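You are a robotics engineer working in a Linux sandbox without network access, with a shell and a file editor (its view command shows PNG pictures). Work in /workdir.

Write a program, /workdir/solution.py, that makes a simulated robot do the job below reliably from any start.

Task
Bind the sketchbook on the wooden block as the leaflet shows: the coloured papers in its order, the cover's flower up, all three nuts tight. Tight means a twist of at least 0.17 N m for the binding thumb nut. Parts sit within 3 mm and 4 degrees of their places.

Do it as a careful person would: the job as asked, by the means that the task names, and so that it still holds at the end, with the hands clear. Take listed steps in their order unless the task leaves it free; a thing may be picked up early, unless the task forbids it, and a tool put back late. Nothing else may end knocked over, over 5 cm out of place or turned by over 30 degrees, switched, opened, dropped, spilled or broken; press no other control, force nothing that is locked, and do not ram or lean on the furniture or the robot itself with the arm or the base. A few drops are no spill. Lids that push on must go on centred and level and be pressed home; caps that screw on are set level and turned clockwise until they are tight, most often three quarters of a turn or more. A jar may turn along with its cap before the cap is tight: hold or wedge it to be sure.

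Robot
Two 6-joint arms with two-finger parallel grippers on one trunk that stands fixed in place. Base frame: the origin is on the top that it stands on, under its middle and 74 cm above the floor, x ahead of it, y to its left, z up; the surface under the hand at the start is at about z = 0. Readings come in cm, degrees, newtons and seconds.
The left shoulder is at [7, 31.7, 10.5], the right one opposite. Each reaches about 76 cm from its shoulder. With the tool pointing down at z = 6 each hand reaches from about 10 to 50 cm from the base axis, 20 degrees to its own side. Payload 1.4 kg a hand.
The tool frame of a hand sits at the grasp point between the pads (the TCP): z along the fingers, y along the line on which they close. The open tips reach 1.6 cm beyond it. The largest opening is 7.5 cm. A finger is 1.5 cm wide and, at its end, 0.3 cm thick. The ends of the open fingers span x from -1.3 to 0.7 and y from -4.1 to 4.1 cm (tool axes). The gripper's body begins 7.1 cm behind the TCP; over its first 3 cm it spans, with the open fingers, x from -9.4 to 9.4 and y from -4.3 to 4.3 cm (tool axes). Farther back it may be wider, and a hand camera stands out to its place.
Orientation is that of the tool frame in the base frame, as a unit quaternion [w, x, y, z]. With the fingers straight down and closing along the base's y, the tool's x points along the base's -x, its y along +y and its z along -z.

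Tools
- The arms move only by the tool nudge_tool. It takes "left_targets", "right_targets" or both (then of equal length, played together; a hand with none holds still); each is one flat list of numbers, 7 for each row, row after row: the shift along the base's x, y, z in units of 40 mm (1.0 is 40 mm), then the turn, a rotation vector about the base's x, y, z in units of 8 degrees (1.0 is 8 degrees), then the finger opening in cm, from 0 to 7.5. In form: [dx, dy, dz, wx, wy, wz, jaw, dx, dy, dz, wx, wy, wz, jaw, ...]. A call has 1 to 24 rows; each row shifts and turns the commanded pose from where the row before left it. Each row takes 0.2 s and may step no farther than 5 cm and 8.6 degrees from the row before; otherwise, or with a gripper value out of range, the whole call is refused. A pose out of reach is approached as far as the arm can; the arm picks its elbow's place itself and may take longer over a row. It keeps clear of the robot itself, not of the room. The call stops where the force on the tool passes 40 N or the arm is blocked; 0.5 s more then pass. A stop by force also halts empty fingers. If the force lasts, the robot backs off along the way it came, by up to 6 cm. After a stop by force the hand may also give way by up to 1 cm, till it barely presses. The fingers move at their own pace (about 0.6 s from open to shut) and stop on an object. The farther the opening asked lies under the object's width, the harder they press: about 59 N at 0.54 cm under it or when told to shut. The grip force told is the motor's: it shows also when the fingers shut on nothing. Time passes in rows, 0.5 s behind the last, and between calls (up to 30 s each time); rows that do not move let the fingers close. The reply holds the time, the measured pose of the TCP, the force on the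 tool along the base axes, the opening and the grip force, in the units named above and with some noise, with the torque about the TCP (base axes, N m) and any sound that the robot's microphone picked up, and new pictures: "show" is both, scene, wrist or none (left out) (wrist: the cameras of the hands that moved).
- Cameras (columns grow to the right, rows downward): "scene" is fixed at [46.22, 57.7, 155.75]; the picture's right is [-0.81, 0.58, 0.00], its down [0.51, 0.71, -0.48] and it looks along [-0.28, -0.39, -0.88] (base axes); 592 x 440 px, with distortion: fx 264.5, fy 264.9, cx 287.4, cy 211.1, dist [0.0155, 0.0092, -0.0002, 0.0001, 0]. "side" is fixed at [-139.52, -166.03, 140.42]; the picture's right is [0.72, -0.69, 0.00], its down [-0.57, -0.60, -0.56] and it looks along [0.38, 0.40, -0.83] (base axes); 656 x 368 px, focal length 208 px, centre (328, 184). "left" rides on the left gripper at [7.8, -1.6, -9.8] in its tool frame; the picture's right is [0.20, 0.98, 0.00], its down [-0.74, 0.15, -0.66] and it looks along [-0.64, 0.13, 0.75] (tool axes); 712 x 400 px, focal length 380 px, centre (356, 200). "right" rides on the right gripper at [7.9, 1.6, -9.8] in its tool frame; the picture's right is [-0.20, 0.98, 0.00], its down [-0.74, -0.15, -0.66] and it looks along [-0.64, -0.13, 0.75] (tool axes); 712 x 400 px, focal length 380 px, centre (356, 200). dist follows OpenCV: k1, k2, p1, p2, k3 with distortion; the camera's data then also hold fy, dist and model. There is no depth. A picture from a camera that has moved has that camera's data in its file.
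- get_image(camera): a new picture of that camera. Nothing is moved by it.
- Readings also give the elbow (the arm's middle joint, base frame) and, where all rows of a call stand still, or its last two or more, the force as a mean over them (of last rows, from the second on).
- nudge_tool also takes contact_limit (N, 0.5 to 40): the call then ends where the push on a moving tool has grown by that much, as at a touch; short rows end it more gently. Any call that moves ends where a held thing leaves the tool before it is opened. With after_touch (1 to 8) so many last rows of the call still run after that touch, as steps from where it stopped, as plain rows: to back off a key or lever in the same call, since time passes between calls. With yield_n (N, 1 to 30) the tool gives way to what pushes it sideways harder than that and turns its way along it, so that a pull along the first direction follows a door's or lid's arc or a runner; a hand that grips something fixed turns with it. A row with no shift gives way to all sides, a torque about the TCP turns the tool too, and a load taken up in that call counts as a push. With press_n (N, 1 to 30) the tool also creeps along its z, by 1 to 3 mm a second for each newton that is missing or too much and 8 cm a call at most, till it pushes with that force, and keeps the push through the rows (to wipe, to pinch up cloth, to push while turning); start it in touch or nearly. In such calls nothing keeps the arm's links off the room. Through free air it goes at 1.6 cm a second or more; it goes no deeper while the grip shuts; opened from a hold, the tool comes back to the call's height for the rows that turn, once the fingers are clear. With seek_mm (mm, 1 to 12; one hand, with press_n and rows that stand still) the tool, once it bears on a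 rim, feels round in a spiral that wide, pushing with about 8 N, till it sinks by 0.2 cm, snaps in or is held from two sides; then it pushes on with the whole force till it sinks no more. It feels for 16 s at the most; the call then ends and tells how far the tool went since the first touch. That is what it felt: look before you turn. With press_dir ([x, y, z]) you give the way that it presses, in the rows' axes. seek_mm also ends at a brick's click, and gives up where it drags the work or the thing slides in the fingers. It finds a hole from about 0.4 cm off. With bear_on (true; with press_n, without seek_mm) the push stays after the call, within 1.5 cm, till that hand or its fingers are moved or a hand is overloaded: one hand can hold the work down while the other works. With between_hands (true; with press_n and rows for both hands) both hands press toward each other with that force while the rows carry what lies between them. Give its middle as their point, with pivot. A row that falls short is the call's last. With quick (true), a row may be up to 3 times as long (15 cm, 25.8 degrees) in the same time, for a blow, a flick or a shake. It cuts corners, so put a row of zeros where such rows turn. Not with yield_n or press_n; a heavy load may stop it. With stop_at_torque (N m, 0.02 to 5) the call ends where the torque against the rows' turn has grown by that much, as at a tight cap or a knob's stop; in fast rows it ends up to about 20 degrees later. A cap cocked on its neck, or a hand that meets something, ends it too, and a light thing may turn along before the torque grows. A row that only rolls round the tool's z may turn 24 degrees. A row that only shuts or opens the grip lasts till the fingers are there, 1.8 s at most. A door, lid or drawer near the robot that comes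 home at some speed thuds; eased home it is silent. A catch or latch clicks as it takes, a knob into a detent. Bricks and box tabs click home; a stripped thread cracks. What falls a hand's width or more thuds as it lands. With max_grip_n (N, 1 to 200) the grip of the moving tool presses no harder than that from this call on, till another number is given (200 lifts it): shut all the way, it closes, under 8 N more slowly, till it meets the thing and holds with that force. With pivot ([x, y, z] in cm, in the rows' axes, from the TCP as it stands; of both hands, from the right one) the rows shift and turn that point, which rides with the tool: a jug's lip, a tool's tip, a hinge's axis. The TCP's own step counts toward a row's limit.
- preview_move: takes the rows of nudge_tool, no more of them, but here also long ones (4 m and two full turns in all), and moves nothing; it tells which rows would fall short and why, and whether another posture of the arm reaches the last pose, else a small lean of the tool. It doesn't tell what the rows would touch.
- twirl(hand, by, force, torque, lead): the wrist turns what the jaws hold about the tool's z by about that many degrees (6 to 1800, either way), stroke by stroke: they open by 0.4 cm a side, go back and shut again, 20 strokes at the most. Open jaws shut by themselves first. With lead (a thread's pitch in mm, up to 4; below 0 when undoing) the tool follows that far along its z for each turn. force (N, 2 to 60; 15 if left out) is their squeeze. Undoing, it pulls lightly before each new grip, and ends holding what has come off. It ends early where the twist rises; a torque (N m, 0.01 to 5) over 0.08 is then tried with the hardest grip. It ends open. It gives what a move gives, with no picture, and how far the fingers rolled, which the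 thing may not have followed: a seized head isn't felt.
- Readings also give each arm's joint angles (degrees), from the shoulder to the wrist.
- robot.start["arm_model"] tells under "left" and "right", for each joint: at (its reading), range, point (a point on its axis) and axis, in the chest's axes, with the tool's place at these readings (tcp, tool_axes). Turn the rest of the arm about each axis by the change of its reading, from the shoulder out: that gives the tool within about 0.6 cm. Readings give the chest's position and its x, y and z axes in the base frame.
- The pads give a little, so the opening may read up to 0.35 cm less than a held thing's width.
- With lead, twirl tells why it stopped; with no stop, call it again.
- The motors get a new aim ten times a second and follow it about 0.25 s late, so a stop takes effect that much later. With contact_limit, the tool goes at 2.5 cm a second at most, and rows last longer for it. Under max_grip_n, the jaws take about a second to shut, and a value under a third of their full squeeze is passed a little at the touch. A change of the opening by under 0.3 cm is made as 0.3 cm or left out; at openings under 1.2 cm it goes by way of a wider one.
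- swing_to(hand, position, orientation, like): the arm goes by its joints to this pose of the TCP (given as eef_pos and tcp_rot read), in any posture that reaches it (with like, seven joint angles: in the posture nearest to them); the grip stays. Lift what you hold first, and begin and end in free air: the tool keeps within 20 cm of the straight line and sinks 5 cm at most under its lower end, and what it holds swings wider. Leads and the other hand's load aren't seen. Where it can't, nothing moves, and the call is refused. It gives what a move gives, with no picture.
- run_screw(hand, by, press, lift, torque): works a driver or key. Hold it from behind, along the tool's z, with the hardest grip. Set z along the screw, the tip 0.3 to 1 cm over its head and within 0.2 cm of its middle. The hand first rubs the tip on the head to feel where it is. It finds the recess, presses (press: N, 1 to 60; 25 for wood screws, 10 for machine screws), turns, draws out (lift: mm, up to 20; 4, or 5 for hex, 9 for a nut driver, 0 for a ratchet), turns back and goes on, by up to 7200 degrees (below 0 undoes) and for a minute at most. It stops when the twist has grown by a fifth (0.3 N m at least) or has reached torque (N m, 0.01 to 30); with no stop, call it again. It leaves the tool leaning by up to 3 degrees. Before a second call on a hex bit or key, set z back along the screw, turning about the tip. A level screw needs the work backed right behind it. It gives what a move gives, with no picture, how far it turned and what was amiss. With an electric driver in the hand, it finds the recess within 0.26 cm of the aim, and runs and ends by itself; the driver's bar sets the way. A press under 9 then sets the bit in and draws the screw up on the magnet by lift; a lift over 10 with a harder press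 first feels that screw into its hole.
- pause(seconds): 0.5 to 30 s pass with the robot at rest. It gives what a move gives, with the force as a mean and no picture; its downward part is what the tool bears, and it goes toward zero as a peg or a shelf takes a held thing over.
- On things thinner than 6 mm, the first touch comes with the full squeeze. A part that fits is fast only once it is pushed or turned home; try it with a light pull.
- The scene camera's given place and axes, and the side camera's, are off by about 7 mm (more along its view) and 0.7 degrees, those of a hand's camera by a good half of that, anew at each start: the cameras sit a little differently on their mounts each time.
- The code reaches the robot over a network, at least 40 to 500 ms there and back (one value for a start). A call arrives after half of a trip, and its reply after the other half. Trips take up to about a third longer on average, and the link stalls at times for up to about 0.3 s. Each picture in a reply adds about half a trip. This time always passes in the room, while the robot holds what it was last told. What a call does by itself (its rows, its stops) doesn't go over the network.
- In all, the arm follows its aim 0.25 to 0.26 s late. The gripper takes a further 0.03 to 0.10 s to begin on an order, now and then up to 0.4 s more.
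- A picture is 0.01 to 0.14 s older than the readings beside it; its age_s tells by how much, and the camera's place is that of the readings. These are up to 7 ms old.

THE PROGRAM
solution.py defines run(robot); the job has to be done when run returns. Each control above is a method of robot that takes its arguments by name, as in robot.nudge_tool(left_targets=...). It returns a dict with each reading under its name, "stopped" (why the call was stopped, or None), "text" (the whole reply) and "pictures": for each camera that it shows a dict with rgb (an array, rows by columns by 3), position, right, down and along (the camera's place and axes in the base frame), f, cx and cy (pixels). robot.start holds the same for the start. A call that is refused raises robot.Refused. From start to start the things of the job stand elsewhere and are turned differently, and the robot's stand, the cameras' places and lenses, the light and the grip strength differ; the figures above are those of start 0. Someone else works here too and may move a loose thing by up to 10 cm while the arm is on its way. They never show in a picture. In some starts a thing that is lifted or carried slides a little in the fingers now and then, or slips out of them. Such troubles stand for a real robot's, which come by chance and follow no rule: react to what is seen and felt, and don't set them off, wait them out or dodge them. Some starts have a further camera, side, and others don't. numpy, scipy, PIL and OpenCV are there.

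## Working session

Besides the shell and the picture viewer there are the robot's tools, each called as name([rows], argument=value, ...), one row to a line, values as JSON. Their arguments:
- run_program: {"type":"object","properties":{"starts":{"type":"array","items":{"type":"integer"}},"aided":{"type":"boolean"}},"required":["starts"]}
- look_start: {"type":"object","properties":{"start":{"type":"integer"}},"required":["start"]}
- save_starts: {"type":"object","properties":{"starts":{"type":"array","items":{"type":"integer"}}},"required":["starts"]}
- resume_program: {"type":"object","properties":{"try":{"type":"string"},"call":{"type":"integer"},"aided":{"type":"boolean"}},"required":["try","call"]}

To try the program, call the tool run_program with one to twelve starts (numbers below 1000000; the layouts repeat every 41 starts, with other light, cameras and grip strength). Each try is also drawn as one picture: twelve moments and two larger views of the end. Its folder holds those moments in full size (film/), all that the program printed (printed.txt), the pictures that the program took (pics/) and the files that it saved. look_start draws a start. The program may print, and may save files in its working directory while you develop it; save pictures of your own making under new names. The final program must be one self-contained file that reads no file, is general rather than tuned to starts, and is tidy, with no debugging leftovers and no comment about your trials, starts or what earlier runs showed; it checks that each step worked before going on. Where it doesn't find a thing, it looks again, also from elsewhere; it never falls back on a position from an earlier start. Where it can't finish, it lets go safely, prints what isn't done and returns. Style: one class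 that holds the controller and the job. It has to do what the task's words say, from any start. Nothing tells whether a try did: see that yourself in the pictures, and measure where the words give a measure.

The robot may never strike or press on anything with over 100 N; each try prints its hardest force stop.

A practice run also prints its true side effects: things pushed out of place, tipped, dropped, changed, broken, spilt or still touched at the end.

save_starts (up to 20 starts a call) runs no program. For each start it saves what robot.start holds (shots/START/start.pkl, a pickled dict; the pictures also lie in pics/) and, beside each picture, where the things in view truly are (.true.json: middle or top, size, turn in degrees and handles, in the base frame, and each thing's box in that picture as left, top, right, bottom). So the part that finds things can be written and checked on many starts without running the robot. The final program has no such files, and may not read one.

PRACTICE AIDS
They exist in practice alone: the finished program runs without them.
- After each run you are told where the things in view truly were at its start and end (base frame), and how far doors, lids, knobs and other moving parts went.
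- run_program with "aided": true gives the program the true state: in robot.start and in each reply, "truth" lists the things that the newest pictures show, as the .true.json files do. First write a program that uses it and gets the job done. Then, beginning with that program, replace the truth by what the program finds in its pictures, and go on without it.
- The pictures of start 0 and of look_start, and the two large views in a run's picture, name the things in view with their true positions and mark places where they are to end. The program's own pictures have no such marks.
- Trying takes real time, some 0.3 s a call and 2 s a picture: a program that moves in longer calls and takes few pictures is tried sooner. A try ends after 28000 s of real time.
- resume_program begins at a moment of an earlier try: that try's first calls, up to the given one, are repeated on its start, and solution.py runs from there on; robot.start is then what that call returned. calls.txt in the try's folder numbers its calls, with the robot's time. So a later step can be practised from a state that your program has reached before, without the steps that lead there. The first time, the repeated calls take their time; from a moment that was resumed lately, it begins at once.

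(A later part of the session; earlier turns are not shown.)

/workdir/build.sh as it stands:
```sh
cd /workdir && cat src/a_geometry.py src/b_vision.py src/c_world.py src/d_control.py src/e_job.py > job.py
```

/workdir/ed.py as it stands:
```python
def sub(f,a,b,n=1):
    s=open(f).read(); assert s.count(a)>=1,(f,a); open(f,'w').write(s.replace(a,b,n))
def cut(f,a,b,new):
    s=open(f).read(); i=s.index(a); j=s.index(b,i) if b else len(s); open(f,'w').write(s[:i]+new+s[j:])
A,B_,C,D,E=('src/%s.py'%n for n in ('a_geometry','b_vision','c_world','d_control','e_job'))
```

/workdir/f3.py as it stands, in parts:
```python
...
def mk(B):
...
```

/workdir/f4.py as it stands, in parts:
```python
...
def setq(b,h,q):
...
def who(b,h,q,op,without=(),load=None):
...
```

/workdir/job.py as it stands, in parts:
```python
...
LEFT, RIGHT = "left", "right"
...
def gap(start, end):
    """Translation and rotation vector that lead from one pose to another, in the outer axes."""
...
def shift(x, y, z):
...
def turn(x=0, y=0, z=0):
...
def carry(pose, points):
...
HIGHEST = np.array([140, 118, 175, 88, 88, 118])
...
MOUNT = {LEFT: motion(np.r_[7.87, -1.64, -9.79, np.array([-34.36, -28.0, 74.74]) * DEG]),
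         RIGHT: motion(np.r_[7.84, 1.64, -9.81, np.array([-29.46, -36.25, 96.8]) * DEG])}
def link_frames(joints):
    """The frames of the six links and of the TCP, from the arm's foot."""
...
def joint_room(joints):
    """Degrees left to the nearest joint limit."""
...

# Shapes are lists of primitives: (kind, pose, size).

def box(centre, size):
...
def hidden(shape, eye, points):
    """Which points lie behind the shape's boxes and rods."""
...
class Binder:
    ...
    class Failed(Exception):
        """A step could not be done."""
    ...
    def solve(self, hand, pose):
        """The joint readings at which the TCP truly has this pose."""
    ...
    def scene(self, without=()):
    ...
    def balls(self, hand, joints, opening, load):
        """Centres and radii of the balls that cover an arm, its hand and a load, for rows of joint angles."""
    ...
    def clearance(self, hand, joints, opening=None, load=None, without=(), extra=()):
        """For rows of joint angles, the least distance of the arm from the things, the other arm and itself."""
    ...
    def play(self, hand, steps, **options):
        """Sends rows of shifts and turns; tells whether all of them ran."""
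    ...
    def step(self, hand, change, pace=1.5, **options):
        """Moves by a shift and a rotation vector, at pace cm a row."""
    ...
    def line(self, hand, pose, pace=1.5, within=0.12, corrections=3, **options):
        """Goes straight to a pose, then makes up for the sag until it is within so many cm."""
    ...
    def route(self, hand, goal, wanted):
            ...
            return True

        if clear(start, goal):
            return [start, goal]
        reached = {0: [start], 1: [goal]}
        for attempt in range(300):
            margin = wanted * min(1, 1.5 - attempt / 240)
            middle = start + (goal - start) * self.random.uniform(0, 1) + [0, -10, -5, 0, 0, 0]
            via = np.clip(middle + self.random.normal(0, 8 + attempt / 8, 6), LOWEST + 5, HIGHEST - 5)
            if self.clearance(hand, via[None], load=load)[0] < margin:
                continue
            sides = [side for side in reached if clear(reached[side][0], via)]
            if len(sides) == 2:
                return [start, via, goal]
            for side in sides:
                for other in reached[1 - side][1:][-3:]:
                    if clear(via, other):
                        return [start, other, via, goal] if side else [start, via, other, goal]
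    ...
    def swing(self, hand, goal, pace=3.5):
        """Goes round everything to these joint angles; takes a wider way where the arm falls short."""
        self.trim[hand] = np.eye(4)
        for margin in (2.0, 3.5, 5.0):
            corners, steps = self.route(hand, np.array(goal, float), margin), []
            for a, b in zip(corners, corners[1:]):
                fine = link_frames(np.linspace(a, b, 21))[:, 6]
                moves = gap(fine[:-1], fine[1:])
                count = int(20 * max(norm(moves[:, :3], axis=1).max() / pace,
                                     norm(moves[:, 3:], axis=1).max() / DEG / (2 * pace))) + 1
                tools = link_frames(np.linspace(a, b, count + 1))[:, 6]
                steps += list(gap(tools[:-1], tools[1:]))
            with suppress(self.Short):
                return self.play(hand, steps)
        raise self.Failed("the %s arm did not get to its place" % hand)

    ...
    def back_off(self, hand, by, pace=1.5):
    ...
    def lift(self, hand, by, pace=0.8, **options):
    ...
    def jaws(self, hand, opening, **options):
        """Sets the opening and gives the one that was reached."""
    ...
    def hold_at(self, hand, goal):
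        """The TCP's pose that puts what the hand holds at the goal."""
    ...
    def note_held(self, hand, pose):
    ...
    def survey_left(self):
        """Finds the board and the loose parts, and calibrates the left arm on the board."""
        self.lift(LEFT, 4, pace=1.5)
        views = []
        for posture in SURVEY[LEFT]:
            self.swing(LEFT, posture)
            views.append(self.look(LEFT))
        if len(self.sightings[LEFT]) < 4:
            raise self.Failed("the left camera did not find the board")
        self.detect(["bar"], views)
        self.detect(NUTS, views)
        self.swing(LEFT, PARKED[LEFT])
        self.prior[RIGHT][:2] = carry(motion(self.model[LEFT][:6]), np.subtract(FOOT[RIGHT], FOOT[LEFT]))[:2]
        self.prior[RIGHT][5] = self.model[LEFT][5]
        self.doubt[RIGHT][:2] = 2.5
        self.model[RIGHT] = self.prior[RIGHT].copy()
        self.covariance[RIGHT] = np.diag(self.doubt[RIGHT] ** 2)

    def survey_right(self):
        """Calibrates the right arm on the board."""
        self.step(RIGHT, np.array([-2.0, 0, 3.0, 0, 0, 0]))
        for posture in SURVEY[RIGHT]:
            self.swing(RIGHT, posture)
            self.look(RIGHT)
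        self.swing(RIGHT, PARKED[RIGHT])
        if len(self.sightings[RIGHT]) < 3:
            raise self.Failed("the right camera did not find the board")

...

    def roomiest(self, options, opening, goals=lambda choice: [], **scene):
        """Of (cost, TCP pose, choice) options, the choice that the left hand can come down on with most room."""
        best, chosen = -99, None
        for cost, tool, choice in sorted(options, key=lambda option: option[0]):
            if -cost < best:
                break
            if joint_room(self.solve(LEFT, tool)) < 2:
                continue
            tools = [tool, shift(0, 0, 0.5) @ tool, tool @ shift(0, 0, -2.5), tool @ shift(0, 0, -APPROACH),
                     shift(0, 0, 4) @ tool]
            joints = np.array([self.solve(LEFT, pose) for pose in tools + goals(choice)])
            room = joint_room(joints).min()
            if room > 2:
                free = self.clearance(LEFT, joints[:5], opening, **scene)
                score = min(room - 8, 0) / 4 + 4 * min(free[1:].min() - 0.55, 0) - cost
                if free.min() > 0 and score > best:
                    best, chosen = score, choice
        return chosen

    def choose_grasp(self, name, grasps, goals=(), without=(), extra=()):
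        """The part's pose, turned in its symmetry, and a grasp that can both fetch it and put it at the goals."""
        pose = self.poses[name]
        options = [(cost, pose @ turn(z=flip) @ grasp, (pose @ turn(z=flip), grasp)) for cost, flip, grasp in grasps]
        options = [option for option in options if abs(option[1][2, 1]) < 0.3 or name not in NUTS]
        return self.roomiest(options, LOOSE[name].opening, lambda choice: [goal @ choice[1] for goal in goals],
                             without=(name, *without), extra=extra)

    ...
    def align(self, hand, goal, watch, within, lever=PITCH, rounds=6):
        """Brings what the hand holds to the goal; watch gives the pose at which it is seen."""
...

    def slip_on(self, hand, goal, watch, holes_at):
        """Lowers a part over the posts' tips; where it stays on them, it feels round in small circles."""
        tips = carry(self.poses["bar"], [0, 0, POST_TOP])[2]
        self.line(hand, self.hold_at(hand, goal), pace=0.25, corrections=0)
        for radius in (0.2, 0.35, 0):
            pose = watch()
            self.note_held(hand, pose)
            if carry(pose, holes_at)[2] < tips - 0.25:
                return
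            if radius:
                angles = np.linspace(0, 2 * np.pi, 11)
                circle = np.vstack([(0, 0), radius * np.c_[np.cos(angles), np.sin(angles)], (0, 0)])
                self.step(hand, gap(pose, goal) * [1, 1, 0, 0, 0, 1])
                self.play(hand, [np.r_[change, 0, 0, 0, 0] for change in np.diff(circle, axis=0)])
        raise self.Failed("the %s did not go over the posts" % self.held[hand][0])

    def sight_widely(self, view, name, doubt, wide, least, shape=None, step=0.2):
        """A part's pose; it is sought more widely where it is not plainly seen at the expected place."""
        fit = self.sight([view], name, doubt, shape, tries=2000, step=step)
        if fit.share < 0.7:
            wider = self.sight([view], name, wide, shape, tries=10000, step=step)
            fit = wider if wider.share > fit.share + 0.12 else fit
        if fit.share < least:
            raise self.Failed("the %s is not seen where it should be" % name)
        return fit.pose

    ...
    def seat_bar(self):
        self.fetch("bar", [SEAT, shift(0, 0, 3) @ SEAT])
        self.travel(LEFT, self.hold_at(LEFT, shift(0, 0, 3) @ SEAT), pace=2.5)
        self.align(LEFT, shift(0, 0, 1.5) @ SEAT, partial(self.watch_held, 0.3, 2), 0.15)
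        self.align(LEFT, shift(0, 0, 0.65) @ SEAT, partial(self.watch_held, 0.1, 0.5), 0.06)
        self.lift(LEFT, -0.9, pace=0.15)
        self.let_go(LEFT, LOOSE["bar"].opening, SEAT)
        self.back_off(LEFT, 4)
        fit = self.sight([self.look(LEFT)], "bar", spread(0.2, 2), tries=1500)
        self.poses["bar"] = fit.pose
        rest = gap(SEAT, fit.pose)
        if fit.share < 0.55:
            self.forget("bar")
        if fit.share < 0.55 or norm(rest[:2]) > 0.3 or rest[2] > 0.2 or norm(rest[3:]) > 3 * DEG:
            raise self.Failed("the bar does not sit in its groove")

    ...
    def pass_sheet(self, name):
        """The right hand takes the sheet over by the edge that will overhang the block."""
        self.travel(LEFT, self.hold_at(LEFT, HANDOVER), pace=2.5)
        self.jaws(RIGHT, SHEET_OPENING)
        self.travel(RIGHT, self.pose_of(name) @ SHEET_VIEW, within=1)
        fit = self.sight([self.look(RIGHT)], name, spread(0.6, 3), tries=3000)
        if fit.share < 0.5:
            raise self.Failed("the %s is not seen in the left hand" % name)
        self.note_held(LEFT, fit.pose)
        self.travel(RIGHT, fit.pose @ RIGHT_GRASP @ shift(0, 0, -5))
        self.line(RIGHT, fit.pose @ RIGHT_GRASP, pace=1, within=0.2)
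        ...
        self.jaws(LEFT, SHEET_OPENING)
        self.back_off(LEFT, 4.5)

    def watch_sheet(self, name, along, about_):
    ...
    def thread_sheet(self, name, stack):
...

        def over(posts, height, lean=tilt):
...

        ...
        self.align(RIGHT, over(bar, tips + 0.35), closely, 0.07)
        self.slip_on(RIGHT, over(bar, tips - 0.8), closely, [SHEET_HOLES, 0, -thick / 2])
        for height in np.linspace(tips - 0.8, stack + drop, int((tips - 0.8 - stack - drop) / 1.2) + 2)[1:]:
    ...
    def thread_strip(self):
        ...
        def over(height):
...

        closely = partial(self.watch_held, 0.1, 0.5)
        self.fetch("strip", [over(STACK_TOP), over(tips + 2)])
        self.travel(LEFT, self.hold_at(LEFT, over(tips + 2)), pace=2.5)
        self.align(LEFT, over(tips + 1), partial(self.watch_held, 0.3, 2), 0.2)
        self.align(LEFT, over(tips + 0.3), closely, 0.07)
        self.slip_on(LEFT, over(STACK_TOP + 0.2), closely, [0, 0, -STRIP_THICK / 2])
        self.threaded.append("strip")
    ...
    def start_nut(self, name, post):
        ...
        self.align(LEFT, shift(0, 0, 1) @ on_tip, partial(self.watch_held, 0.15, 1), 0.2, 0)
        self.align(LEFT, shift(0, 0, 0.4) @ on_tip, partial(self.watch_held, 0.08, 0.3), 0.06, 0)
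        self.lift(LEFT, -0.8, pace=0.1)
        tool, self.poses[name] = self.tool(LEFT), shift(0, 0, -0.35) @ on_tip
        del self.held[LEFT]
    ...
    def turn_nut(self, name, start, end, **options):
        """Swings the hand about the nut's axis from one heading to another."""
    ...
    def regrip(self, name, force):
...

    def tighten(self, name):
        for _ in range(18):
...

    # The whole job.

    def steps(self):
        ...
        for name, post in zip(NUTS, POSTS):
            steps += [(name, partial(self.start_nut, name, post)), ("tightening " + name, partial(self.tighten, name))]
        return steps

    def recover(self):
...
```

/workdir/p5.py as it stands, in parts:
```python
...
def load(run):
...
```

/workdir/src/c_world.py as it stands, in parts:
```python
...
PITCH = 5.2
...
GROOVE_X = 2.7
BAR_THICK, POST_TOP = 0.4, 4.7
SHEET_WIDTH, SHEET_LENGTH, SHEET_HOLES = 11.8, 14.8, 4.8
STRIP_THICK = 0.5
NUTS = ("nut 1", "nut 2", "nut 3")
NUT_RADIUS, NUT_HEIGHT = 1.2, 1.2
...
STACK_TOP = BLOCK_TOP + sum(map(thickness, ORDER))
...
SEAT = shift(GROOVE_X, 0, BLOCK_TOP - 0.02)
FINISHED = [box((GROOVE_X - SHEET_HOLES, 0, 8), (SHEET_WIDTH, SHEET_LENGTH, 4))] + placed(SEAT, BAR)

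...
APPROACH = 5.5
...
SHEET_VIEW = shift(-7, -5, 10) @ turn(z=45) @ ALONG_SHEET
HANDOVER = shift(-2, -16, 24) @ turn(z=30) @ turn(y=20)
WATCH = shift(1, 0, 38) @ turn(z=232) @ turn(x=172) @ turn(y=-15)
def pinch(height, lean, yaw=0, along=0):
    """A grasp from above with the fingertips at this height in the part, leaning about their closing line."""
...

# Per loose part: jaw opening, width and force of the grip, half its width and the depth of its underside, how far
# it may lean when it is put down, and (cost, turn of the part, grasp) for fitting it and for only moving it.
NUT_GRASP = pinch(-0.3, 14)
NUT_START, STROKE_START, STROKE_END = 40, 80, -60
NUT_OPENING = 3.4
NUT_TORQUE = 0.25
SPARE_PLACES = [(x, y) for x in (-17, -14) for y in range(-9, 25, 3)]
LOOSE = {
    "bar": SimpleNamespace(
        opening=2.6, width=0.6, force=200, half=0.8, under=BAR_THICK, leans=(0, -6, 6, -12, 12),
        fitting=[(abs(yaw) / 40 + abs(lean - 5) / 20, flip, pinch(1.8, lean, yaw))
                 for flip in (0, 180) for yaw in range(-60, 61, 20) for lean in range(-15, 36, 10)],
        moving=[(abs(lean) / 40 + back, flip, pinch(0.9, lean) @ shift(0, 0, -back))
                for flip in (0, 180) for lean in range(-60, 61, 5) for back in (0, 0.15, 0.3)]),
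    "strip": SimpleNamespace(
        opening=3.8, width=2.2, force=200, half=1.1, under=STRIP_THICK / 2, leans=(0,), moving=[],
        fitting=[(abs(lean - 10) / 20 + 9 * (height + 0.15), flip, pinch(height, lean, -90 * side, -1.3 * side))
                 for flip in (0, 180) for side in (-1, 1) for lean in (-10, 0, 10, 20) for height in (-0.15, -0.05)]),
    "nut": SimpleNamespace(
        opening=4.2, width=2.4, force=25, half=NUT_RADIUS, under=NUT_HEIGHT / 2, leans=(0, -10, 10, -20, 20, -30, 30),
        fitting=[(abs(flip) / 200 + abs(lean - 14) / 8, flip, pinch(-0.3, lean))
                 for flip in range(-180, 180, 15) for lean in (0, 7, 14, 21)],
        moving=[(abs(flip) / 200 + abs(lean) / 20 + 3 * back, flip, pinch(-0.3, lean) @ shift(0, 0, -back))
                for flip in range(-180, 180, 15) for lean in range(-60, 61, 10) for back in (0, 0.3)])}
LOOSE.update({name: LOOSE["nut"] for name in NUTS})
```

```bash
cd /workdir; cat > k4.py <<'E'
from f4 import *
def own(b,q,op):
    c,r=b.balls(LEFT,q[None],op,None); c=c[0]; n=len(ARM_BALLS); m=len(FOOT_BALLS+UPPER_BALLS)
    d=cdist(c[n:],c[:m])-r[n:,None]-r[:m]; i,j=np.unravel_index(d.argmin(),d.shape); return d.min(),i,j
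for B,c,t in (((41,39),(-22.3,-5.6,.6),0),((36,34),(-22.1,-4.6,.9),31)):
    b=mk(B); setq(b,RIGHT,PARKED[RIGHT]); res=[]
    for yaw in range(-180,180,10):
      for lean in range(-70,71,10):
        for side in (-20,-10,0,10,20):
            T=shift(*c)@turn(y=-t)@turn(z=yaw)@turn(x=side)@pinch(-.3,lean); q=b.solve(LEFT,T)
            if joint_room(q)>1:
                res.append((round(b.clearance(LEFT,q[None],3.6)[0],2),yaw,lean,side,T,q))
    for sd in (0,10,20):
        print(B,sd)
        for r in sorted([r for r in res if abs(r[3])==sd],key=lambda r:-r[0])[:5]:
            q=r[5]; print('  ',r[:4],q.round(),'own %.1f %d %d'%own(b,q,3.6),who(b,LEFT,q,3.6),[ (round(joint_room(x)),round(b.clearance(LEFT,x[None],3.6)[0],1)) if joint_room(x)>-90 else None for x in (b.solve(LEFT,r[4]@shift(0,0,-2.5)),b.solve(LEFT,r[4]@shift(0,0,-5.5)),b.solve(LEFT,shift(0,0,4)@r[4]))])
E
python3 k4.py | sed 's/np.float64//g' | cut -c1-200
```

```text
(41, 39) 0
   ((-0.12), -20, -10, 0) [  2.  -7. 139.  57.   4.  22.] own 0.1 3 4 board:-0.1(43) keep:0.2(38) blue paper:6.7(19) block:6.8(19) [(24, (0.9)), (17, (1.7)), (20, (0.9))]
   ((-0.12), 20, -10, 0) [ 17.  -5. 137.  58.  -1.  -3.] own 0.0 3 4 board:-0.1(42) keep:0.2(38) block:6.8(19) strip:11.8(102) [(24, (0.9)), (17, (1.7)), (20, (0.8))]
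   ((-0.22), -50, 40, 0) [ 53. -26. 153.  64. -39. 107.] own 1.2 13 2 board:-0.2(39) keep:-0.0(40) strip:14.1(48) block:14.7(93) [(2, (1.4)), (-7, (1.7)), (11, (1.4))]
   ((-0.22), -40, 40, 0) [ 54. -34. 156.  61. -40.  96.] own 0.2 13 2 board:-0.2(39) keep:-0.0(41) strip:13.7(62) block:15.0(105) [(12, (0.0)), (0, (0.3)), (15, (0.5))]
   ((-0.22), -30, 30, 0) [ 37. -44. 157.  55. -27.  64.] own 0.1 13 2 board:-0.2(39) keep:0.1(41) strip:12.5(80) block:13.7(105) [(23, (-0.5)), (14, (-0.4)), (24, (0.5))]
(41, 39) 10
   ((-0.14), -50, 10, 10) [  2. -42. 155.  53.  -2.  53.] own 0.6 13 3 board:-0.1(39) keep:-0.1(40) strip:9.3(104) blue paper:11.5(19) [(24, (0.3)), (20, (0.4)), (25, (1.3))]
   ((-0.16), -20, 10, -10) [ 22. -21. 146.  55. -14.  41.] own -0.2 3 2 board:-0.1(43) keep:-0.1(41) block:9.9(105) strip:11.4(92) [(26, (1.1)), (18, (2.4)), (23, (1.2))]
   ((-0.18), 150, -10, 10) [ 52. -27. 153.  63. -11. -98.] own 0.1 6 2 board:-0.2(40) keep:-0.1(38) block:11.2(23) blue paper:13.3(23) [(19, (0.3)), (11, (1.1)), (14, (-0.1))]
   ((-0.19), -50, 20, 10) [ 18. -49. 157.  55. -15.  68.] own -0.0 13 3 keep:-0.2(40) board:-0.0(39) strip:11.2(104) block:13.6(105) [(23, (-0.5)), (16, (-0.4)), (24, (0.7))]
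   ((-0.19), -40, 20, 10) [ 14. -50. 158.  53. -11.  54.] own -0.1 13 3 keep:-0.2(40) board:-0.0(39) strip:10.6(104) block:13.2(105) [(22, (-0.8)), (19, (-0.8)), (26, (0.6))]
(41, 39) 20
   ((-0.34), -60, 0, 20) [-20. -44. 159.  52.  15.  42.] own -0.2 13 2 keep:-0.3(40) board:0.1(41) strip:8.1(104) blue paper:9.2(19) [(21, (-0.7)), (19, (-0.6)), (25, (0.4))]
   ((-0.34), 0, 0, -20) [ 29.  -7. 139.  58. -17.  31.] own -0.2 3 3 keep:-0.3(41) board:-0.1(43) block:8.3(19) front cover:10.9(19) [(23, (0.7)), (16, (2.1)), (19, (0.6))]
   ((-0.34), 70, 0, -20) [ 49. -32. 155.  50. -19. -22.] own 0.7 3 2 keep:-0.3(41) board:0.1(40) strip:13.4(40) block:14.1(104) [(25, (1.1)), (21, (0.8)), (27, (1.8))]
   ((-0.34), 80, 0, -20) [ 50. -38. 157.  51. -17. -32.] own 0.6 15 2 keep:-0.3(39) board:0.1(40) strip:13.3(23) block:15.1(92) [(23, (0.1)), (20, (0.1)), (27, (1.0))]
   ((-0.34), 90, 0, -20) [ 50. -44. 159.  52. -15. -42.] own -0.2 15 2 keep:-0.3(39) board:0.1(40) strip:12.3(23) block:15.8(38) [(21, (-0.7)), (19, (-0.6)), (25, (0.4))]
(36, 34) 0
   ((-0.87), -20, -70, 0) [-18.  19. 131.  70.   8.  -7.] own 0.2 3 5 board:-0.9(104) block:-0.5(19) keep:-0.1(38) back cover:1.3(19) [(12, (0.7)), (5, (-0.6)), (8, (0.0))]
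   ((-0.89), -20, -60, 0) [-19.   8. 137.  67.   8.  -7.] own -0.9 3 4 board:-0.4(48) keep:-0.0(38) back cover:1.2(19) block:1.5(19) [(15, (-0.0)), (8, (0.0)), (11, (-0.6))]
   ((-0.91), -10, -60, 0) [-10.   6. 137.  66.   4.  -4.] own -0.9 3 5 board:-0.4(42) keep:0.2(38) block:0.6(19) back cover:5.0(19) [(15, (-0.1)), (9, (1.1)), (11, (-0.6))]
   ((-1.03), 0, -60, 0) [ -2.   6. 137.  66.  -1.  -1.] own -1.0 3 5 board:-0.2(42) keep:0.3(38) block:0.8(19) back cover:9.1(19) [(16, (-0.2)), (9, (0.9)), (11, (-0.7))]
   ((-1.2), 10, -60, 0) [  7.   6. 137.  66.  -5.   1.] own -1.2 3 5 board:-0.4(43) keep:0.2(39) block:0.6(19) blue paper:11.5(24) [(16, (-0.4)), (9, (0.7)), (11, (-0.8))]
(36, 34) 10
   ((-0.38), 10, -60, 10) [  5.   6. 137.  67.  -1. -10.] own 0.2 3 5 board:-0.4(42) keep:0.2(38) block:0.6(19) blue paper:11.8(27) [(15, (0.9)), (9, (1.9)), (11, (0.5))]
   ((-0.48), 20, -60, 10) [ 13.   7. 137.  66.  -6.  -7.] own -0.1 3 5 board:-0.5(38) block:0.2(19) keep:0.3(39) green paper:11.7(19) [(16, (0.6)), (9, (1.6)), (11, (0.2))]
   ((-0.53), 0, -60, 10) [ -4.   6. 137.  67.   3. -12.] own 0.3 3 4 board:-0.5(42) keep:0.1(38) block:0.7(19) back cover:8.0(19) [(15, (1.1)), (8, (2.2)), (11, (0.6))]
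   ((-0.59), 30, -60, 10) [ 22.   8. 138.  66. -10.  -4.] own -0.3 3 5 block:-0.6(19) board:-0.4(38) keep:0.1(39) front cover:8.1(19) [(16, (0.3)), (9, (1.2)), (11, (-0.1))]
   ((-0.6), -10, -60, 10) [-13.   7. 136.  67.   7. -15.] own 0.3 3 4 board:-0.6(42) keep:-0.1(38) block:0.4(19) back cover:3.9(19) [(15, (1.1)), (8, (2.4)), (10, (0.6))]
(36, 34) 20
   ((-0.31), 60, -40, 20) [ 42.  -9. 148.  63. -15. -15.] own -0.3 33 0 board:-0.3(38) keep:0.1(39) front cover:4.8(19) block:6.8(19) [(19, (0.1)), (11, (0.7)), (14, (-0.3))]
   ((-0.33), 0, -40, 20) [-15. -14. 145.  63.  12. -29.] own 0.2 3 2 board:-0.3(42) keep:0.0(38) blue paper:4.2(19) back cover:5.2(19) [(18, (1.5)), (11, (2.0)), (14, (1.0))]
   ((-0.35), 40, -30, 20) [ 19. -27. 150.  62.  -4. -25.] own -0.3 99 2 board:-0.3(38) keep:0.5(39) block:8.4(24) front cover:12.4(19) [(19, (-0.2)), (12, (0.3)), (15, (-0.3))]
   ((-0.35), 50, -40, 20) [ 33. -11. 147.  63. -11. -17.] own -0.1 27 0 board:-0.4(38) keep:0.2(39) block:5.9(19) front cover:6.2(19) [(19, (0.4)), (12, (1.0)), (14, (-0.1))]
   ((-0.39), 10, -30, 20) [-12. -27. 149.  63.  11. -31.] own -0.4 3 2 board:-0.4(38) keep:0.2(40) blue paper:7.1(19) block:8.1(24) [(19, (0.4)), (11, (0.8)), (15, (0.6))]
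```

```bash
cd /workdir; for r in 84 88; do grep -h -B3 "TIGHT" runs/019_start$r/dev.log | cut -c1-250 | grep -v jaws; grep -h RAMP runs/019_start$r/dev.log | cut -c1-420; done; python3 - <<'E'
import pickle
d=pickle.load(open('/workdir/runs/019_start92/views/'+sorted(__import__('os').listdir('/workdir/runs/019_start92/views'))[5],'rb'))
for t in d['truth'][:6]: print(t)
E
```

```text
650   !! nudge_tool stopped in row 7 (left hand): the torque grew by the amount asked; the commanded pose is now the measured one ["left joints allow a turn about the tool's z of: [160.0, -80.0]"]
650  through left 19 err [-0.08 -0.68 -0.07 | 0.21 -0.19 104.37] F[-2.  1. -0.] T[-0.02  0.12 -0.05] w2.17 g 21.3
650 TIGHT nut 1 stroke 10 yaw 44  truth [ 2.7 -0.1 10.5] y-23 t0
--
815   !! nudge_tool stopped in row 7 (left hand): the torque grew by the amount asked; the commanded pose is now the measured one ["left joints allow a turn about the tool's z of: [170.0, -70.0]"]
815  through left 19 err [-0.37 -0.54 -0.15 | 0.51 0.07 98.88] F[-2. -1.  1.] T[ 0.09  0.11 -0.06] w2.17 g 22.1
815 TIGHT nut 2 stroke 12 yaw 39  truth [ 2.8 -0.1 10.4] y107 t0 [ 2.7 -5.3 10.4] y61 t0
--
953   !! nudge_tool stopped in row 6 (left hand): the torque grew by the amount asked; the commanded pose is now the measured one ["left joints allow a turn about the tool's z of: [160.0, -80.0]"]
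953  through left 19 err [-0.10 -0.65 0.03 | 0.39 -0.49 105.64] F[-3. -1. -0.] T[ 0.03  0.13 -0.05] w2.15 g 20.2
953 TIGHT nut 3 stroke 12 yaw 46  truth [ 2.8  5.1 10.4] y23 t1 [ 2.8 -0.1 10.4] y108 t1 [ 2.7 -5.3 10.4] y-98 t1
674 RAMP nut 1 [(80, 0.02, -23.0), (71, 0.09), (61, 0.07), (51, 0.09), (41, 0.14, -62.0), (31, 0.16), (21, 0.15), (11, 0.17), (1, 0.13, -102.0), (-9, 0.16), (-19, 0.15), (-29, 0.2), (-39, 0.16, -141.0), (-49, 0.21), (-59, 0.21)] -161.0 F[-4. -1. -0.] T[0.05 0.04 0.21] w2.26
698 RAMP nut 1 [(80, 0.06, -161.0), (72, 0.13), (62, 0.27), (52, 0.29), (42, 0.2, 161.0), (32, 0.21), (22, 0.23), (12, 0.21), (2, 0.28, 122.0), (-8, 0.28), (-18, 0.3), (-29, 0.23), (-39, 0.09, 107.0), (-49, 0.13), (-58, 0.35)] 107.0 F[ 1. -1.  0.] T[-0.02  0.05  0.35] w2.20
710 RAMP nut 1 [(81, 0.03, 107.0), (72, 0.31), (62, 0.3), (52, 0.18), (41, 0.16, 107.0), (33, 0.38)] 107.0 F[-4. -1. -1.] T[ 0.03 -0.05  0.38] w2.20
839 RAMP nut 2 [(80, 0.07, 61.0), (71, 0.12), (61, 0.13), (52, 0.17), (42, 0.2, 22.0), (32, 0.22), (22, 0.25), (12, 0.26), (2, 0.31, -17.0), (-8, 0.26), (-18, 0.25), (-28, 0.26), (-38, 0.34, -57.0), (-48, 0.3), (-58, 0.3)] -77.0 F[-2.  0.  0.] T[-0.05  0.22  0.3 ] w2.15
850 RAMP nut 2 [(80, 0.0, -76.0), (72, 0.28), (62, 0.33), (53, 0.46), (44, 0.73, -103.0)] -103.0 F[ 2. -2.  0.] T[0.02 0.04 0.73] w2.23
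977 RAMP nut 3 [(80, 0.06, 23.0), (71, 0.15), (61, 0.14), (51, 0.15), (41, 0.18, -16.0), (31, 0.17), (21, 0.16), (11, 0.21), (1, 0.23, -56.0), (-8, 0.22), (-18, 0.35), (-26, 0.66), (-37, 0.53, -75.0), (-49, 0.19), (-55, 0.87)] -75.0 F[-2. -2.  1.] T[ 0.02 -0.16  0.87] w2.12
985 RAMP nut 3 [(80, 0.0, -75.0), (76, 0.97)] -75.0 F[ 1. -1.  1.] T[0.08 0.16 0.97] w2.17
610   !! nudge_tool stopped in row 5 (left hand): the torque grew by the amount asked; the commanded pose is now the measured one ["left joints allow a turn about the tool's z of: [170.0, -70.0]"]
610  through left 19 err [0.05 -0.56 -0.05 | -0.12 -0.73 111.51] F[-0. -0.  1.] T[-0.01 -0.01 -0.03] w2.16 g 24.5
610 TIGHT nut 1 stroke 10 yaw 52  truth [ 2.7 -0.1 10.5] y-62 t0
--
765   !! nudge_tool stopped in row 8 (left hand): the torque grew by the amount asked; the commanded pose is now the measured one ["left joints allow a turn about the tool's z of: [150.0, -90.0]"]
765  through left 19 err [-0.30 -0.61 -0.06 | 0.51 -0.05 84.88] F[-2.  0. -0.] T[-0.04  0.06  0.  ] w2.16 g 25.4
765 TIGHT nut 2 stroke 12 yaw 25  truth [ 2.7 -5.3 10.4] y137 t0 [ 2.7 -0.1 10.4] y71 t0
--
921   !! nudge_tool stopped in row 9 (left hand): the torque grew by the amount asked; the commanded pose is now the measured one ["left joints allow a turn about the tool's z of: [140.0, -100.0]"]
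921  through left 19 err [-0.07 -0.49 0.12 | -0.36 -0.37 87.07] F[1. 0. 2.] T[ 0.04 -0.05 -0.02] w2.12 g 25.1
921 TIGHT nut 3 stroke 12 yaw 27  truth [ 2.7  5.2 10.4] y-85 t1 [ 2.6 -5.2 10.4] y8 t1 [ 2.7  0.  10.4] y74 t1
634 RAMP nut 1 [(80, -0.04, -62.0), (71, 0.11), (61, 0.11), (51, 0.13), (41, 0.14, -100.0), (31, 0.12), (21, 0.16), (11, 0.15), (1, 0.17, -139.0), (-8, 0.22), (-19, 0.16), (-29, 0.2), (-39, 0.23, -178.0), (-49, 0.14), (-59, 0.13)] 172.0 F[-3. -0. -0.] T[-0.01  0.04  0.13] w2.30
657 RAMP nut 1 [(80, 0.0, 173.0), (71, 0.08), (61, 0.12), (52, 0.18), (42, 0.16, 154.0), (32, 0.17), (22, 0.2), (12, 0.17), (2, 0.27, 115.0), (-8, 0.13), (-18, 0.21), (-28, 0.22), (-38, 0.25, 76.0), (-47, 0.38)] 69.0 F[ 1. -1. -2.] T[-0.01  0.02  0.38] w2.20
789 RAMP nut 2 [(80, -0.01, 137.0), (71, 0.07), (61, 0.12), (51, 0.1), (41, 0.15, 108.0), (31, 0.19), (21, 0.13), (11, 0.16), (1, 0.13, 69.0), (-9, 0.16), (-18, 0.16), (-28, 0.23), (-38, 0.19, 30.0), (-48, 0.2), (-58, 0.19)] 10.0 F[-2. -0. -0.] T[-0.01  0.06  0.19] w2.12
798 RAMP nut 2 [(80, 0.01, 11.0), (72, 0.2), (62, 0.27), (55, 0.82)] -9.0 F[-2. -1.  0.] T[0.04 0.06 0.82] w2.16
937 RAMP nut 3 [(80, -0.03, -85.0), (72, 0.13), (61, 0.16), (51, 0.13), (42, 0.2, -122.0), (31, 0.15), (22, 0.13), (13, 0.37), (6, 0.92, -145.0)] -145.0 F[ 2. -1.  2.] T[-0.03  0.06  0.92] w2.20
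{'name': 'post bar', 'centre': [27.1, 47.3, 3.5], 'size': [14.0, 1.6, 5.1], 'yaw': -8.0, 'tilt': 0, 'foot_top_z': [0.9, 6.0]}
{'name': 'back cover', 'centre': [37.8, 13.5, 6.8], 'size': [14.8, 11.8, 0.3], 'yaw': 90.0, 'tilt': 90, 'foot_top_z': [0.9, 12.7]}
{'name': 'white paper block', 'centre': [41.8, 64.5, 6.8], 'size': [14.8, 11.8, 0.5], 'yaw': 90.0, 'tilt': 90, 'foot_top_z': [0.9, 12.7]}
{'name': 'yellow paper block', 'centre': [45.8, 13.5, 6.8], 'size': [14.8, 11.8, 0.5], 'yaw': 90.0, 'tilt': 90, 'foot_top_z': [0.9, 12.7]}
{'name': 'pink paper block', 'centre': [45.8, 64.5, 6.8], 'size': [14.8, 11.8, 0.5], 'yaw': 90.0, 'tilt': 90, 'foot_top_z': [0.9, 12.7]}
{'name': 'blue paper block', 'centre': [33.8, 13.5, 6.8], 'size': [14.8, 11.8, 0.5], 'yaw': 90.0, 'tilt': 90, 'foot_top_z': [0.9, 12.7]}
```

```bash
cd /workdir; cp -r src src_v3; cat > e1.py <<'E'
from ed import *
sub(C,'HANDOVER = shift(-2, -16, 24) @ turn(z=30) @ turn(y=20)','HANDOVER = shift(5, -22, 27) @ turn(z=12) @ turn(y=10) @ turn(x=-5)')
sub(C,'NUT_TORQUE = 0.25\n','')
sub(C,'''        moving=[(abs(flip) / 200 + abs(lean) / 20 + 3 * back, flip, pinch(-0.3, lean) @ shift(0, 0, -back))
                for flip in range(-180, 180, 15) for lean in range(-60, 61, 10) for back in (0, 0.3)])}''',
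'''        moving=[(abs(flip) / 200 + abs(lean) / 20 + 3 * back + abs(side) / 5, flip,
                 turn(x=side) @ pinch(-0.3, lean) @ shift(0, 0, -back)) for flip in range(-180, 180, 10)
                for lean in range(-60, 61, 10) for back in (0, 0.25, 0.5) for side in (0, -10, 10)])}''')
sub(A,'''# Shapes are lists''','''def supple(joints):
    """Whether a posture is far from those in which two of the joints line up."""
    wrist = (turn(z=-joints[0]) @ link_frames(joints)[4])[:3, 3]
    return wrist[0] > 9 and abs(joints[4]) < 60


# Shapes are lists''')
sub(D,'''LOWEST + 5, HIGHEST - 5)
            if self.clearance(''','''LOWEST + 9, HIGHEST - 9)
            if not supple(via) or self.clearance(''')
sub(E,'''        self.lift(LEFT, 4, pace=1.5)
        views''','''        with suppress(self.Short):
            self.lift(LEFT, 4, pace=1.5)
        views''')
sub(E,'''        self.step(RIGHT, np.array([-2.0, 0, 3.0, 0, 0, 0]))
''','''        with suppress(self.Short):
            self.step(RIGHT, np.array([-2.0, 0, 3.0, 0, 0, 0]))
''')
sub(E,'''        self.back_off(LEFT, 4.5)
''','''        self.step(LEFT, np.r_[5 * fit.pose[:3, 1], 0, 0, 0])
''')
cut(E,'    def roomiest(','    def choose_grasp(','''    def roomiest(self, options, opening, goals=lambda choice: [], without=(), extra=()):
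        """Of (cost, TCP pose, choice) options, the choice that the left hand can come down on with most room."""
        best, chosen, things = -99, None, self.scene(without) + list(extra)
        for cost, tool, choice in sorted(options, key=lambda option: option[0]):
            if -cost < best:
                break
            if joint_room(self.solve(LEFT, tool)) < 2:
                continue
            tools = [tool, shift(0, 0, 0.5) @ tool, tool @ shift(0, 0, -2.5), tool @ shift(0, 0, -APPROACH),
                     shift(0, 0, 4) @ tool]
            joints = np.array([self.solve(LEFT, pose) for pose in tools + goals(choice)])
            room = joint_room(joints).min()
            if room > 2:
                free = self.clearance(LEFT, joints[:5], opening, without=without, extra=extra)
                between = carry(tool, [(0, -1, 0.8), (0, 1, 0.8), (1, 0, 0.8)])
                blind = np.mean([hidden(things, (pose @ MOUNT[LEFT])[:3, 3], between) for pose in tools[2:4]])
                score = min(room - 8, 0) / 4 + 4 * min(free[1:].min() - 0.55, 0) - 4 * blind - cost
                if free.min() > 0 and score > best:
                    best, chosen = score, choice
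        return chosen

''')
cut(E,'    def slip_on(','    def sight_widely(','''    def slip_in(self, hand, goal, watch, points, below):
        """Lowers a part until these points of it are below a height; where it stays on a rim, it feels round."""
        self.line(hand, self.hold_at(hand, goal), pace=0.2, corrections=0)
        for radius in (0.2, 0.35, 0):
            pose = watch()
            self.note_held(hand, pose)
            if carry(pose, points)[:, 2].max() < below:
                return
            if radius:
                angles = np.linspace(0, 2 * np.pi, 11)
                circle = np.vstack([(0, 0), radius * np.c_[np.cos(angles), np.sin(angles)], (0, 0)])
                self.step(hand, gap(pose, goal) * [1, 1, 0, 0, 0, 1])
                self.play(hand, [np.r_[change, 0, 0, 0, 0] for change in np.diff(circle, axis=0)])
        raise self.Failed("the %s did not slip into its place" % self.held[hand][0])

''')
sub(E,'self.slip_on(RIGHT, over(bar, tips - 0.8), closely, [SHEET_HOLES, 0, -thick / 2])','self.slip_in(RIGHT, over(bar, tips - 0.8), closely, [(SHEET_HOLES, 0, -thick / 2)], tips - 0.25)')
sub(E,'self.slip_on(LEFT, over(STACK_TOP + 0.2), closely, [0, 0, -STRIP_THICK / 2])','self.slip_in(LEFT, over(STACK_TOP + 0.2), closely, [(0, 0, -STRIP_THICK / 2)], tips - 0.25)')
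sub(E,'''        self.align(LEFT, shift(0, 0, 0.65) @ SEAT, partial(self.watch_held, 0.1, 0.5), 0.06)
        self.lift(LEFT, -0.9, pace=0.15)
''','''        closely = partial(self.watch_held, 0.1, 0.5)
        self.align(LEFT, shift(0, 0, 0.65) @ SEAT, closely, 0.06)
        self.slip_in(LEFT, shift(0, 0, -0.25) @ SEAT, closely, [(0, -PITCH, 0), (0, PITCH, 0)], SEAT[2, 3] + 0.22)
''')
sub(E,'''        self.align(LEFT, shift(0, 0, 0.4) @ on_tip, partial(self.watch_held, 0.08, 0.3), 0.06, 0)
        self.lift(LEFT, -0.8, pace=0.1)
''','''        closely = partial(self.watch_held, 0.08, 0.3)
        self.align(LEFT, shift(0, 0, 0.4) @ on_tip, closely, 0.06, 0)
        self.slip_in(LEFT, shift(0, 0, -0.5) @ on_tip, closely, [(0, 0, -NUT_HEIGHT / 2)], tip[2] - 0.12)
''')
cut(E,'    def tighten(','    # The whole job.','''    def release_nut(self):
        self.jaws(LEFT, NUT_OPENING)
        self.back_off(LEFT, 3)

    def run_down(self, name):
        """Turns a nut stroke by stroke until it begins to press the stack."""
        for _ in range(18):
            self.regrip(name, LOOSE[name].force)
            if not self.turn_nut(name, STROKE_START, STROKE_END, stop_at_torque=0.12):
                return self.release_nut()
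        raise self.Failed("the %s does not run down" % name)

    def tighten(self, name):
        """Turns a nut on in small steps until it is hard on its seat, well beyond the twist that is asked for."""
        for twist in (0.55, 0.55, 0.55, 0.55, 0.45, 0.35):
            self.regrip(name, 50)
            for yaw in range(STROKE_START, STROKE_END, -7):
                self.turn_nut(name, yaw, yaw - 7)
                if self.state["left_ft_torque"][2] > twist:
                    return self.release_nut()
        raise self.Failed("the %s does not come tight" % name)

''')
sub(E,'''            steps += [(name, partial(self.start_nut, name, post)), ("tightening " + name, partial(self.tighten, name))]
        return steps
''','''            steps += [(name, partial(self.start_nut, name, post)), ("running down " + name, partial(self.run_down, name))]
        return steps + [("tightening " + name, partial(self.tighten, name)) for name in NUTS]
''')
sub(C,'FINISHED = [box((GROOVE_X - SHEET_HOLES, 0, 8), (SHEET_WIDTH, SHEET_LENGTH, 4))]','FINISHED = [box((GROOVE_X - SHEET_HOLES, 0, 8), (SHEET_WIDTH + 2, SHEET_LENGTH + 2, 4.5))]')
E
python3 e1.py && sh build.sh && (timeout 280 python3 h3.py 0 > o0.txt & timeout 280 python3 h3.py 1 > o1.txt; wait; cat o0.txt o1.txt | sort -n | awk 'NF>5' | cut -c1-220)
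```

```text
Traceback (most recent call last):
  File "/workdir/e1.py", line 9, in <module>
    sub(A,'''# Shapes are lists''','''def supple(joints):
    ~~~^^^^^^^^^^^^^^^^^^^^^^^^^^^^^^^^^^^^^^^^^^^^^^^^^^
  File "/workdir/ed.py", line 2, in sub
    s=open(f).read(); assert s.count(a)>=1,(f,a); open(f,'w').write(s.replace(a,b,n))
                             ^^^^^^^^^^^^^
AssertionError: ('src/a_geometry.py', '# Shapes are lists')
```

```bash
cd /workdir; cp src_v3/* src/; sed -i "s/^sub(A,'''# Shapes are lists/sub(B_,'''# Shapes are lists/" e1.py; python3 e1.py && sh build.sh && (timeout 280 python3 h3.py 0 > o0.txt & timeout 280 python3 h3.py 1 > o1.txt; wait; cat o0.txt o1.txt | sort -n | awk 'NF>5' | cut -c1-220)
```

```text
5 [41. 34.] 0 1 bar[-22.4  30.2   3.3] t7 y54 w5 l5
6 [41. 34.] 2 1 t26 fit y-15 w33 l7
8 [41. 34.] 2 1 [-8.8  6.3  1.5] t0 late:y163 w31 l-30 early:y-90 w0 l0
12 [41. 34.] 2 1 t52 fit y-167 w39 l14
14 [36. 34.] 2 1 [-22.1  -4.6   0.9] t31 late:NONE early:NONE
15 [41. 34.] 3 1 [-9.7 -4.3  1.5] t0 late:y10 w50 l50 early:y-80 w0 l0
17 [36. 39.] 2 1 bar[-22.4  32.6   3.3] t10 y147 w5 l5 | t23 fit y0 w37 l14 | [-11.8  -4.9   1.5] t0 late:y130 w20 l-20 early:y0 w0 l0
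20 [41. 34.] 1 1 t22 fit y0 w36 l14
21 [41. 34.] 2 1 barT NONE | barT y11 w51 l-45 | [-12.6  -2.1   1.5] t0 late:y130 w10 l-10 early:y0 w0 l0
22 [41. 34.] 1 1 [-13.   -3.5   1.5] t0 late:y-120 w10 l-10 early:y0 w0 l0
24 [36. 34.] 2 0 t57 fit y-180 w43 l14 | [-10.9   5.6   1.5] t0 late:y160 w20 l-20 early:y0 w0 l0
25 [41. 34.] 3 1 [-10.1   5.5   1.5] t0 late:y0 w50 l50 early:y0 w0 l0
30 [41. 39.] 2 1 [-22.3  -5.6   0.6] t0 late:y-40 w10 l10 early:y-40 w10 l10
31 [41. 34.] 3 1 [-22.   -1.4   0.8] t24 late:y-60 w11 l-10 early:y-60 w11 l-10
37 [41. 34.] 2 1 [-26.5   0.2   0.6] t0 late:y70 w10 l-10 early:y70 w10 l-10
39 [41. 34.] 1 1 [-8.1  8.8  1.5] t0 late:y110 w30 l-30 early:y-10 w10 l10
40 [41. 34.] 1 1 [-22.4   1.4   0.6] t0 late:y-30 w10 l10 early:y-30 w10 l10
```

```bash
cd /workdir; cat > k5.py <<'E'
from f4 import *
from k4 import own
b=mk((36,34)); setq(b,RIGHT,PARKED[RIGHT]); res=[]; c=(-22.1,-4.6,.9); t=31
for yaw in range(-90,91,10):
  for lean in range(-70,41,10):
    for side in (-30,-20,-10,0,10,20,30):
      for back in (0,.25,.5,.7):
        T=shift(*c)@turn(y=-t)@turn(z=yaw)@turn(x=side)@pinch(-.3,lean)@shift(0,0,-back)
        Q=np.array([b.solve(LEFT,x) for x in (T,shift(0,0,.5)@T,T@shift(0,0,-2.5),T@shift(0,0,-5.5),shift(0,0,4)@T)])
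        if joint_room(Q).min()>1:
            f=b.clearance(LEFT,Q,3.8); res.append((f.min().round(2),yaw,lean,side,back,T[2,1].round(2),f.round(1),Q[0].round()))
for r in sorted(res,key=lambda r:-r[0])[:14]: print(*r)
E
sed -i 's/^for B,c,t in (((41,39)/for B,c,t in () if __name__!="__main__" else (((41,39)/' k4.py; time python3 k5.py | sed 's/np.float64//g' | cut -c1-200
```

```text
0.17 30 -40 20 0.7 0.05 [0.2 0.3 1.  1.8 0.3] [ 14. -15. 144.  65.  -2. -22.]
0.1 40 -50 20 0.7 -0.02 [0.1 0.2 1.3 2.1 0.2] [ 26.  -1. 141.  66.  -9. -15.]
0.1 40 -40 20 0.7 -0.02 [0.1 0.1 0.8 1.5 0.1] [ 24. -14. 145.  65.  -7. -19.]
0.07 20 -30 20 0.7 0.13 [0.1 0.1 0.3 0.7 0.4] [ -2. -28. 148.  64.   6. -30.]
0.06 40 -40 20 0.5 -0.02 [0.1 0.1 0.8 1.4 0.1] [ 23. -14. 145.  64.  -7. -19.]
0.05 20 -40 20 0.7 0.13 [0.1 0.6 1.2 2.  0.6] [  4. -16. 144.  65.   2. -24.]
0.03 10 -30 20 0.7 0.21 [0.  0.3 0.5 0.9 0.7] [-13. -27. 148.  65.  11. -32.]
0.02 20 -60 10 0.7 -0.02 [0.  0.  1.  1.8 0.4] [ 13.   7. 136.  68.  -6.  -7.]
0.02 30 -50 20 0.7 0.05 [0.  0.5 1.6 2.6 0.5] [ 17.  -3. 140.  66.  -5. -18.]
-0.0 50 -50 20 0.7 -0.08 [ 0.  -0.   1.   1.6 -0. ] [ 35.   1. 141.  66. -12. -13.]
-0.01 -10 -40 20 0.7 0.38 [-0.   0.1  1.6  2.2  1.3] [-26. -12. 144.  66.  16. -32.]
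-0.02 20 -30 20 0.5 0.13 [-0.   0.1  0.3  0.7  0.4] [ -2. -28. 148.  64.   6. -30.]
-0.02 30 -30 30 0.7 0.21 [-0.   0.1  0.6  1.1  0.2] [  0. -22. 146.  66.   7. -41.]
-0.03 30 -40 20 0.5 0.05 [-0.   0.3  1.   1.7  0.3] [ 14. -15. 145.  64.  -2. -22.]
real	0m34.512s
user	0m31.152s
sys	0m3.393s
```

```bash
cd /workdir; cat > e2.py <<'E'
from ed import *
cut(C,'# Per loose part:','LOOSE.update','''NUT_GRASP = pinch(-0.3, 14)
NUT_START, STROKE_START, STROKE_END = 40, 80, -60
NUT_OPENING = 3.4
SPARE_PLACES = [(x, y) for x in (-17, -14) for y in range(-9, 25, 3)]

# Per loose part: jaw opening, width and force of the grip, half its width and the depth of its underside, the turns
# that leave it the same, how far it may lean when put down, and (cost, grasp) for fitting it and for only moving it.
LOOSE = {
    "bar": SimpleNamespace(
        opening=2.6, width=0.6, force=200, half=0.8, under=BAR_THICK, turns=(0, 180), leans=(0, -6, 6, -12, 12),
        fitting=[(abs(yaw) / 40 + abs(lean - 5) / 20, pinch(1.8, lean, yaw))
                 for yaw in range(-60, 61, 20) for lean in range(-15, 36, 10)],
        moving=[(abs(lean) / 40 + back, pinch(0.9, lean) @ shift(0, 0, -back))
                for lean in range(-60, 61, 5) for back in (0, 0.15, 0.3)]),
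    "strip": SimpleNamespace(
        opening=3.8, width=2.2, force=200, half=1.1, under=STRIP_THICK / 2, turns=(0, 180), leans=(0,), moving=[],
        fitting=[(abs(lean - 10) / 20 + 9 * (height + 0.15), pinch(height, lean, -90 * side, -1.3 * side))
                 for side in (-1, 1) for lean in (-10, 0, 10, 20) for height in (-0.15, -0.05)]),
    "nut": SimpleNamespace(
        opening=4.0, width=2.4, force=25, half=NUT_RADIUS, under=NUT_HEIGHT / 2, turns=range(-180, 180, 10),
        leans=(0, -10, 10, -20, 20, -30, 30),
        fitting=[(abs(lean - 14) / 8, pinch(-0.3, lean)) for lean in (0, 7, 14, 21)],
        moving=[(abs(lean) / 20 + 3 * back + abs(side) / 5, turn(x=side) @ pinch(-0.3, lean) @ shift(0, 0, -back))
                for lean in range(-60, 61, 10) for back in (0, 0.25, 0.5) for side in range(-20, 21, 10)])}
''')
sub(E,'''        pose = self.poses[name]
        options = [(cost, pose @ turn(z=flip) @ grasp, (pose @ turn(z=flip), grasp)) for cost, flip, grasp in grasps]
''','''        poses = [self.poses[name] @ turn(z=yaw) for yaw in LOOSE[name].turns]
        options = [(cost, pose @ grasp, (pose, grasp)) for cost, grasp in grasps for pose in poses]
''')
sub(E,'''                score = min(room - 8, 0) / 4 + 4 * min(free[1:].min() - 0.55, 0) - 4 * blind - cost
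                if free.min() > 0 and''','''                score = (min(room - 8, 0) / 4 + min(room - 40, 0) / 100 + 4 * min(free[1:].min() - 0.55, 0)
                         - 4 * blind - cost)
                if free.min() > -0.08 and''')
E
python3 e2.py && sh build.sh && time python3 -c "import job" && (timeout 400 python3 h3.py 0 > o0.txt & timeout 400 python3 h3.py 1 > o1.txt; wait; cat o0.txt o1.txt | sort -n | awk 'NF>5' | cut -c1-220)
```

```text
5 [41. 34.] 0 1 bar[-22.4  30.2   3.3] t7 y54 w5 l5
6 [41. 34.] 2 1 t26 fit y161 w14 l14
8 [41. 34.] 2 1 [-8.8  6.3  1.5] t0 late:y163 w31 l-30 early:y120 w0 l0
12 [41. 34.] 2 1 t52 fit y-180 w38 l14
14 [36. 34.] 2 1 [-22.1  -4.6   0.9] t31 late:y36 w14 l-42 early:y36 w14 l-42
15 [41. 34.] 3 1 [-9.7 -4.3  1.5] t0 late:y10 w50 l50 early:y-80 w0 l0
17 [36. 39.] 2 1 bar[-22.4  32.6   3.3] t10 y147 w5 l5 | t23 fit y151 w13 l14 | [-11.8  -4.9   1.5] t0 late:y140 w20 l-20 early:y10 w0 l0
20 [41. 34.] 1 1 t22 fit y10 w36 l14
21 [41. 34.] 2 1 barT NONE | barT y11 w51 l-45
24 [36. 34.] 2 0 t57 fit y-180 w43 l14 | [-10.9   5.6   1.5] t0 late:y160 w20 l-20 early:y30 w0 l0
25 [41. 34.] 3 1 [-10.1   5.5   1.5] t0 late:y0 w50 l50 early:y-70 w0 l0
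30 [41. 39.] 2 1 [-22.3  -5.6   0.6] t0 late:y-40 w10 l10 early:y-40 w10 l10
31 [41. 34.] 3 1 [-22.   -1.4   0.8] t24 late:y61 w16 l0 early:y61 w16 l0
39 [41. 34.] 1 1 [-8.1  8.8  1.5] t0 late:y120 w30 l-30 early:y130 w0 l0
real	0m0.592s
user	0m0.730s
sys	0m0.040s
```

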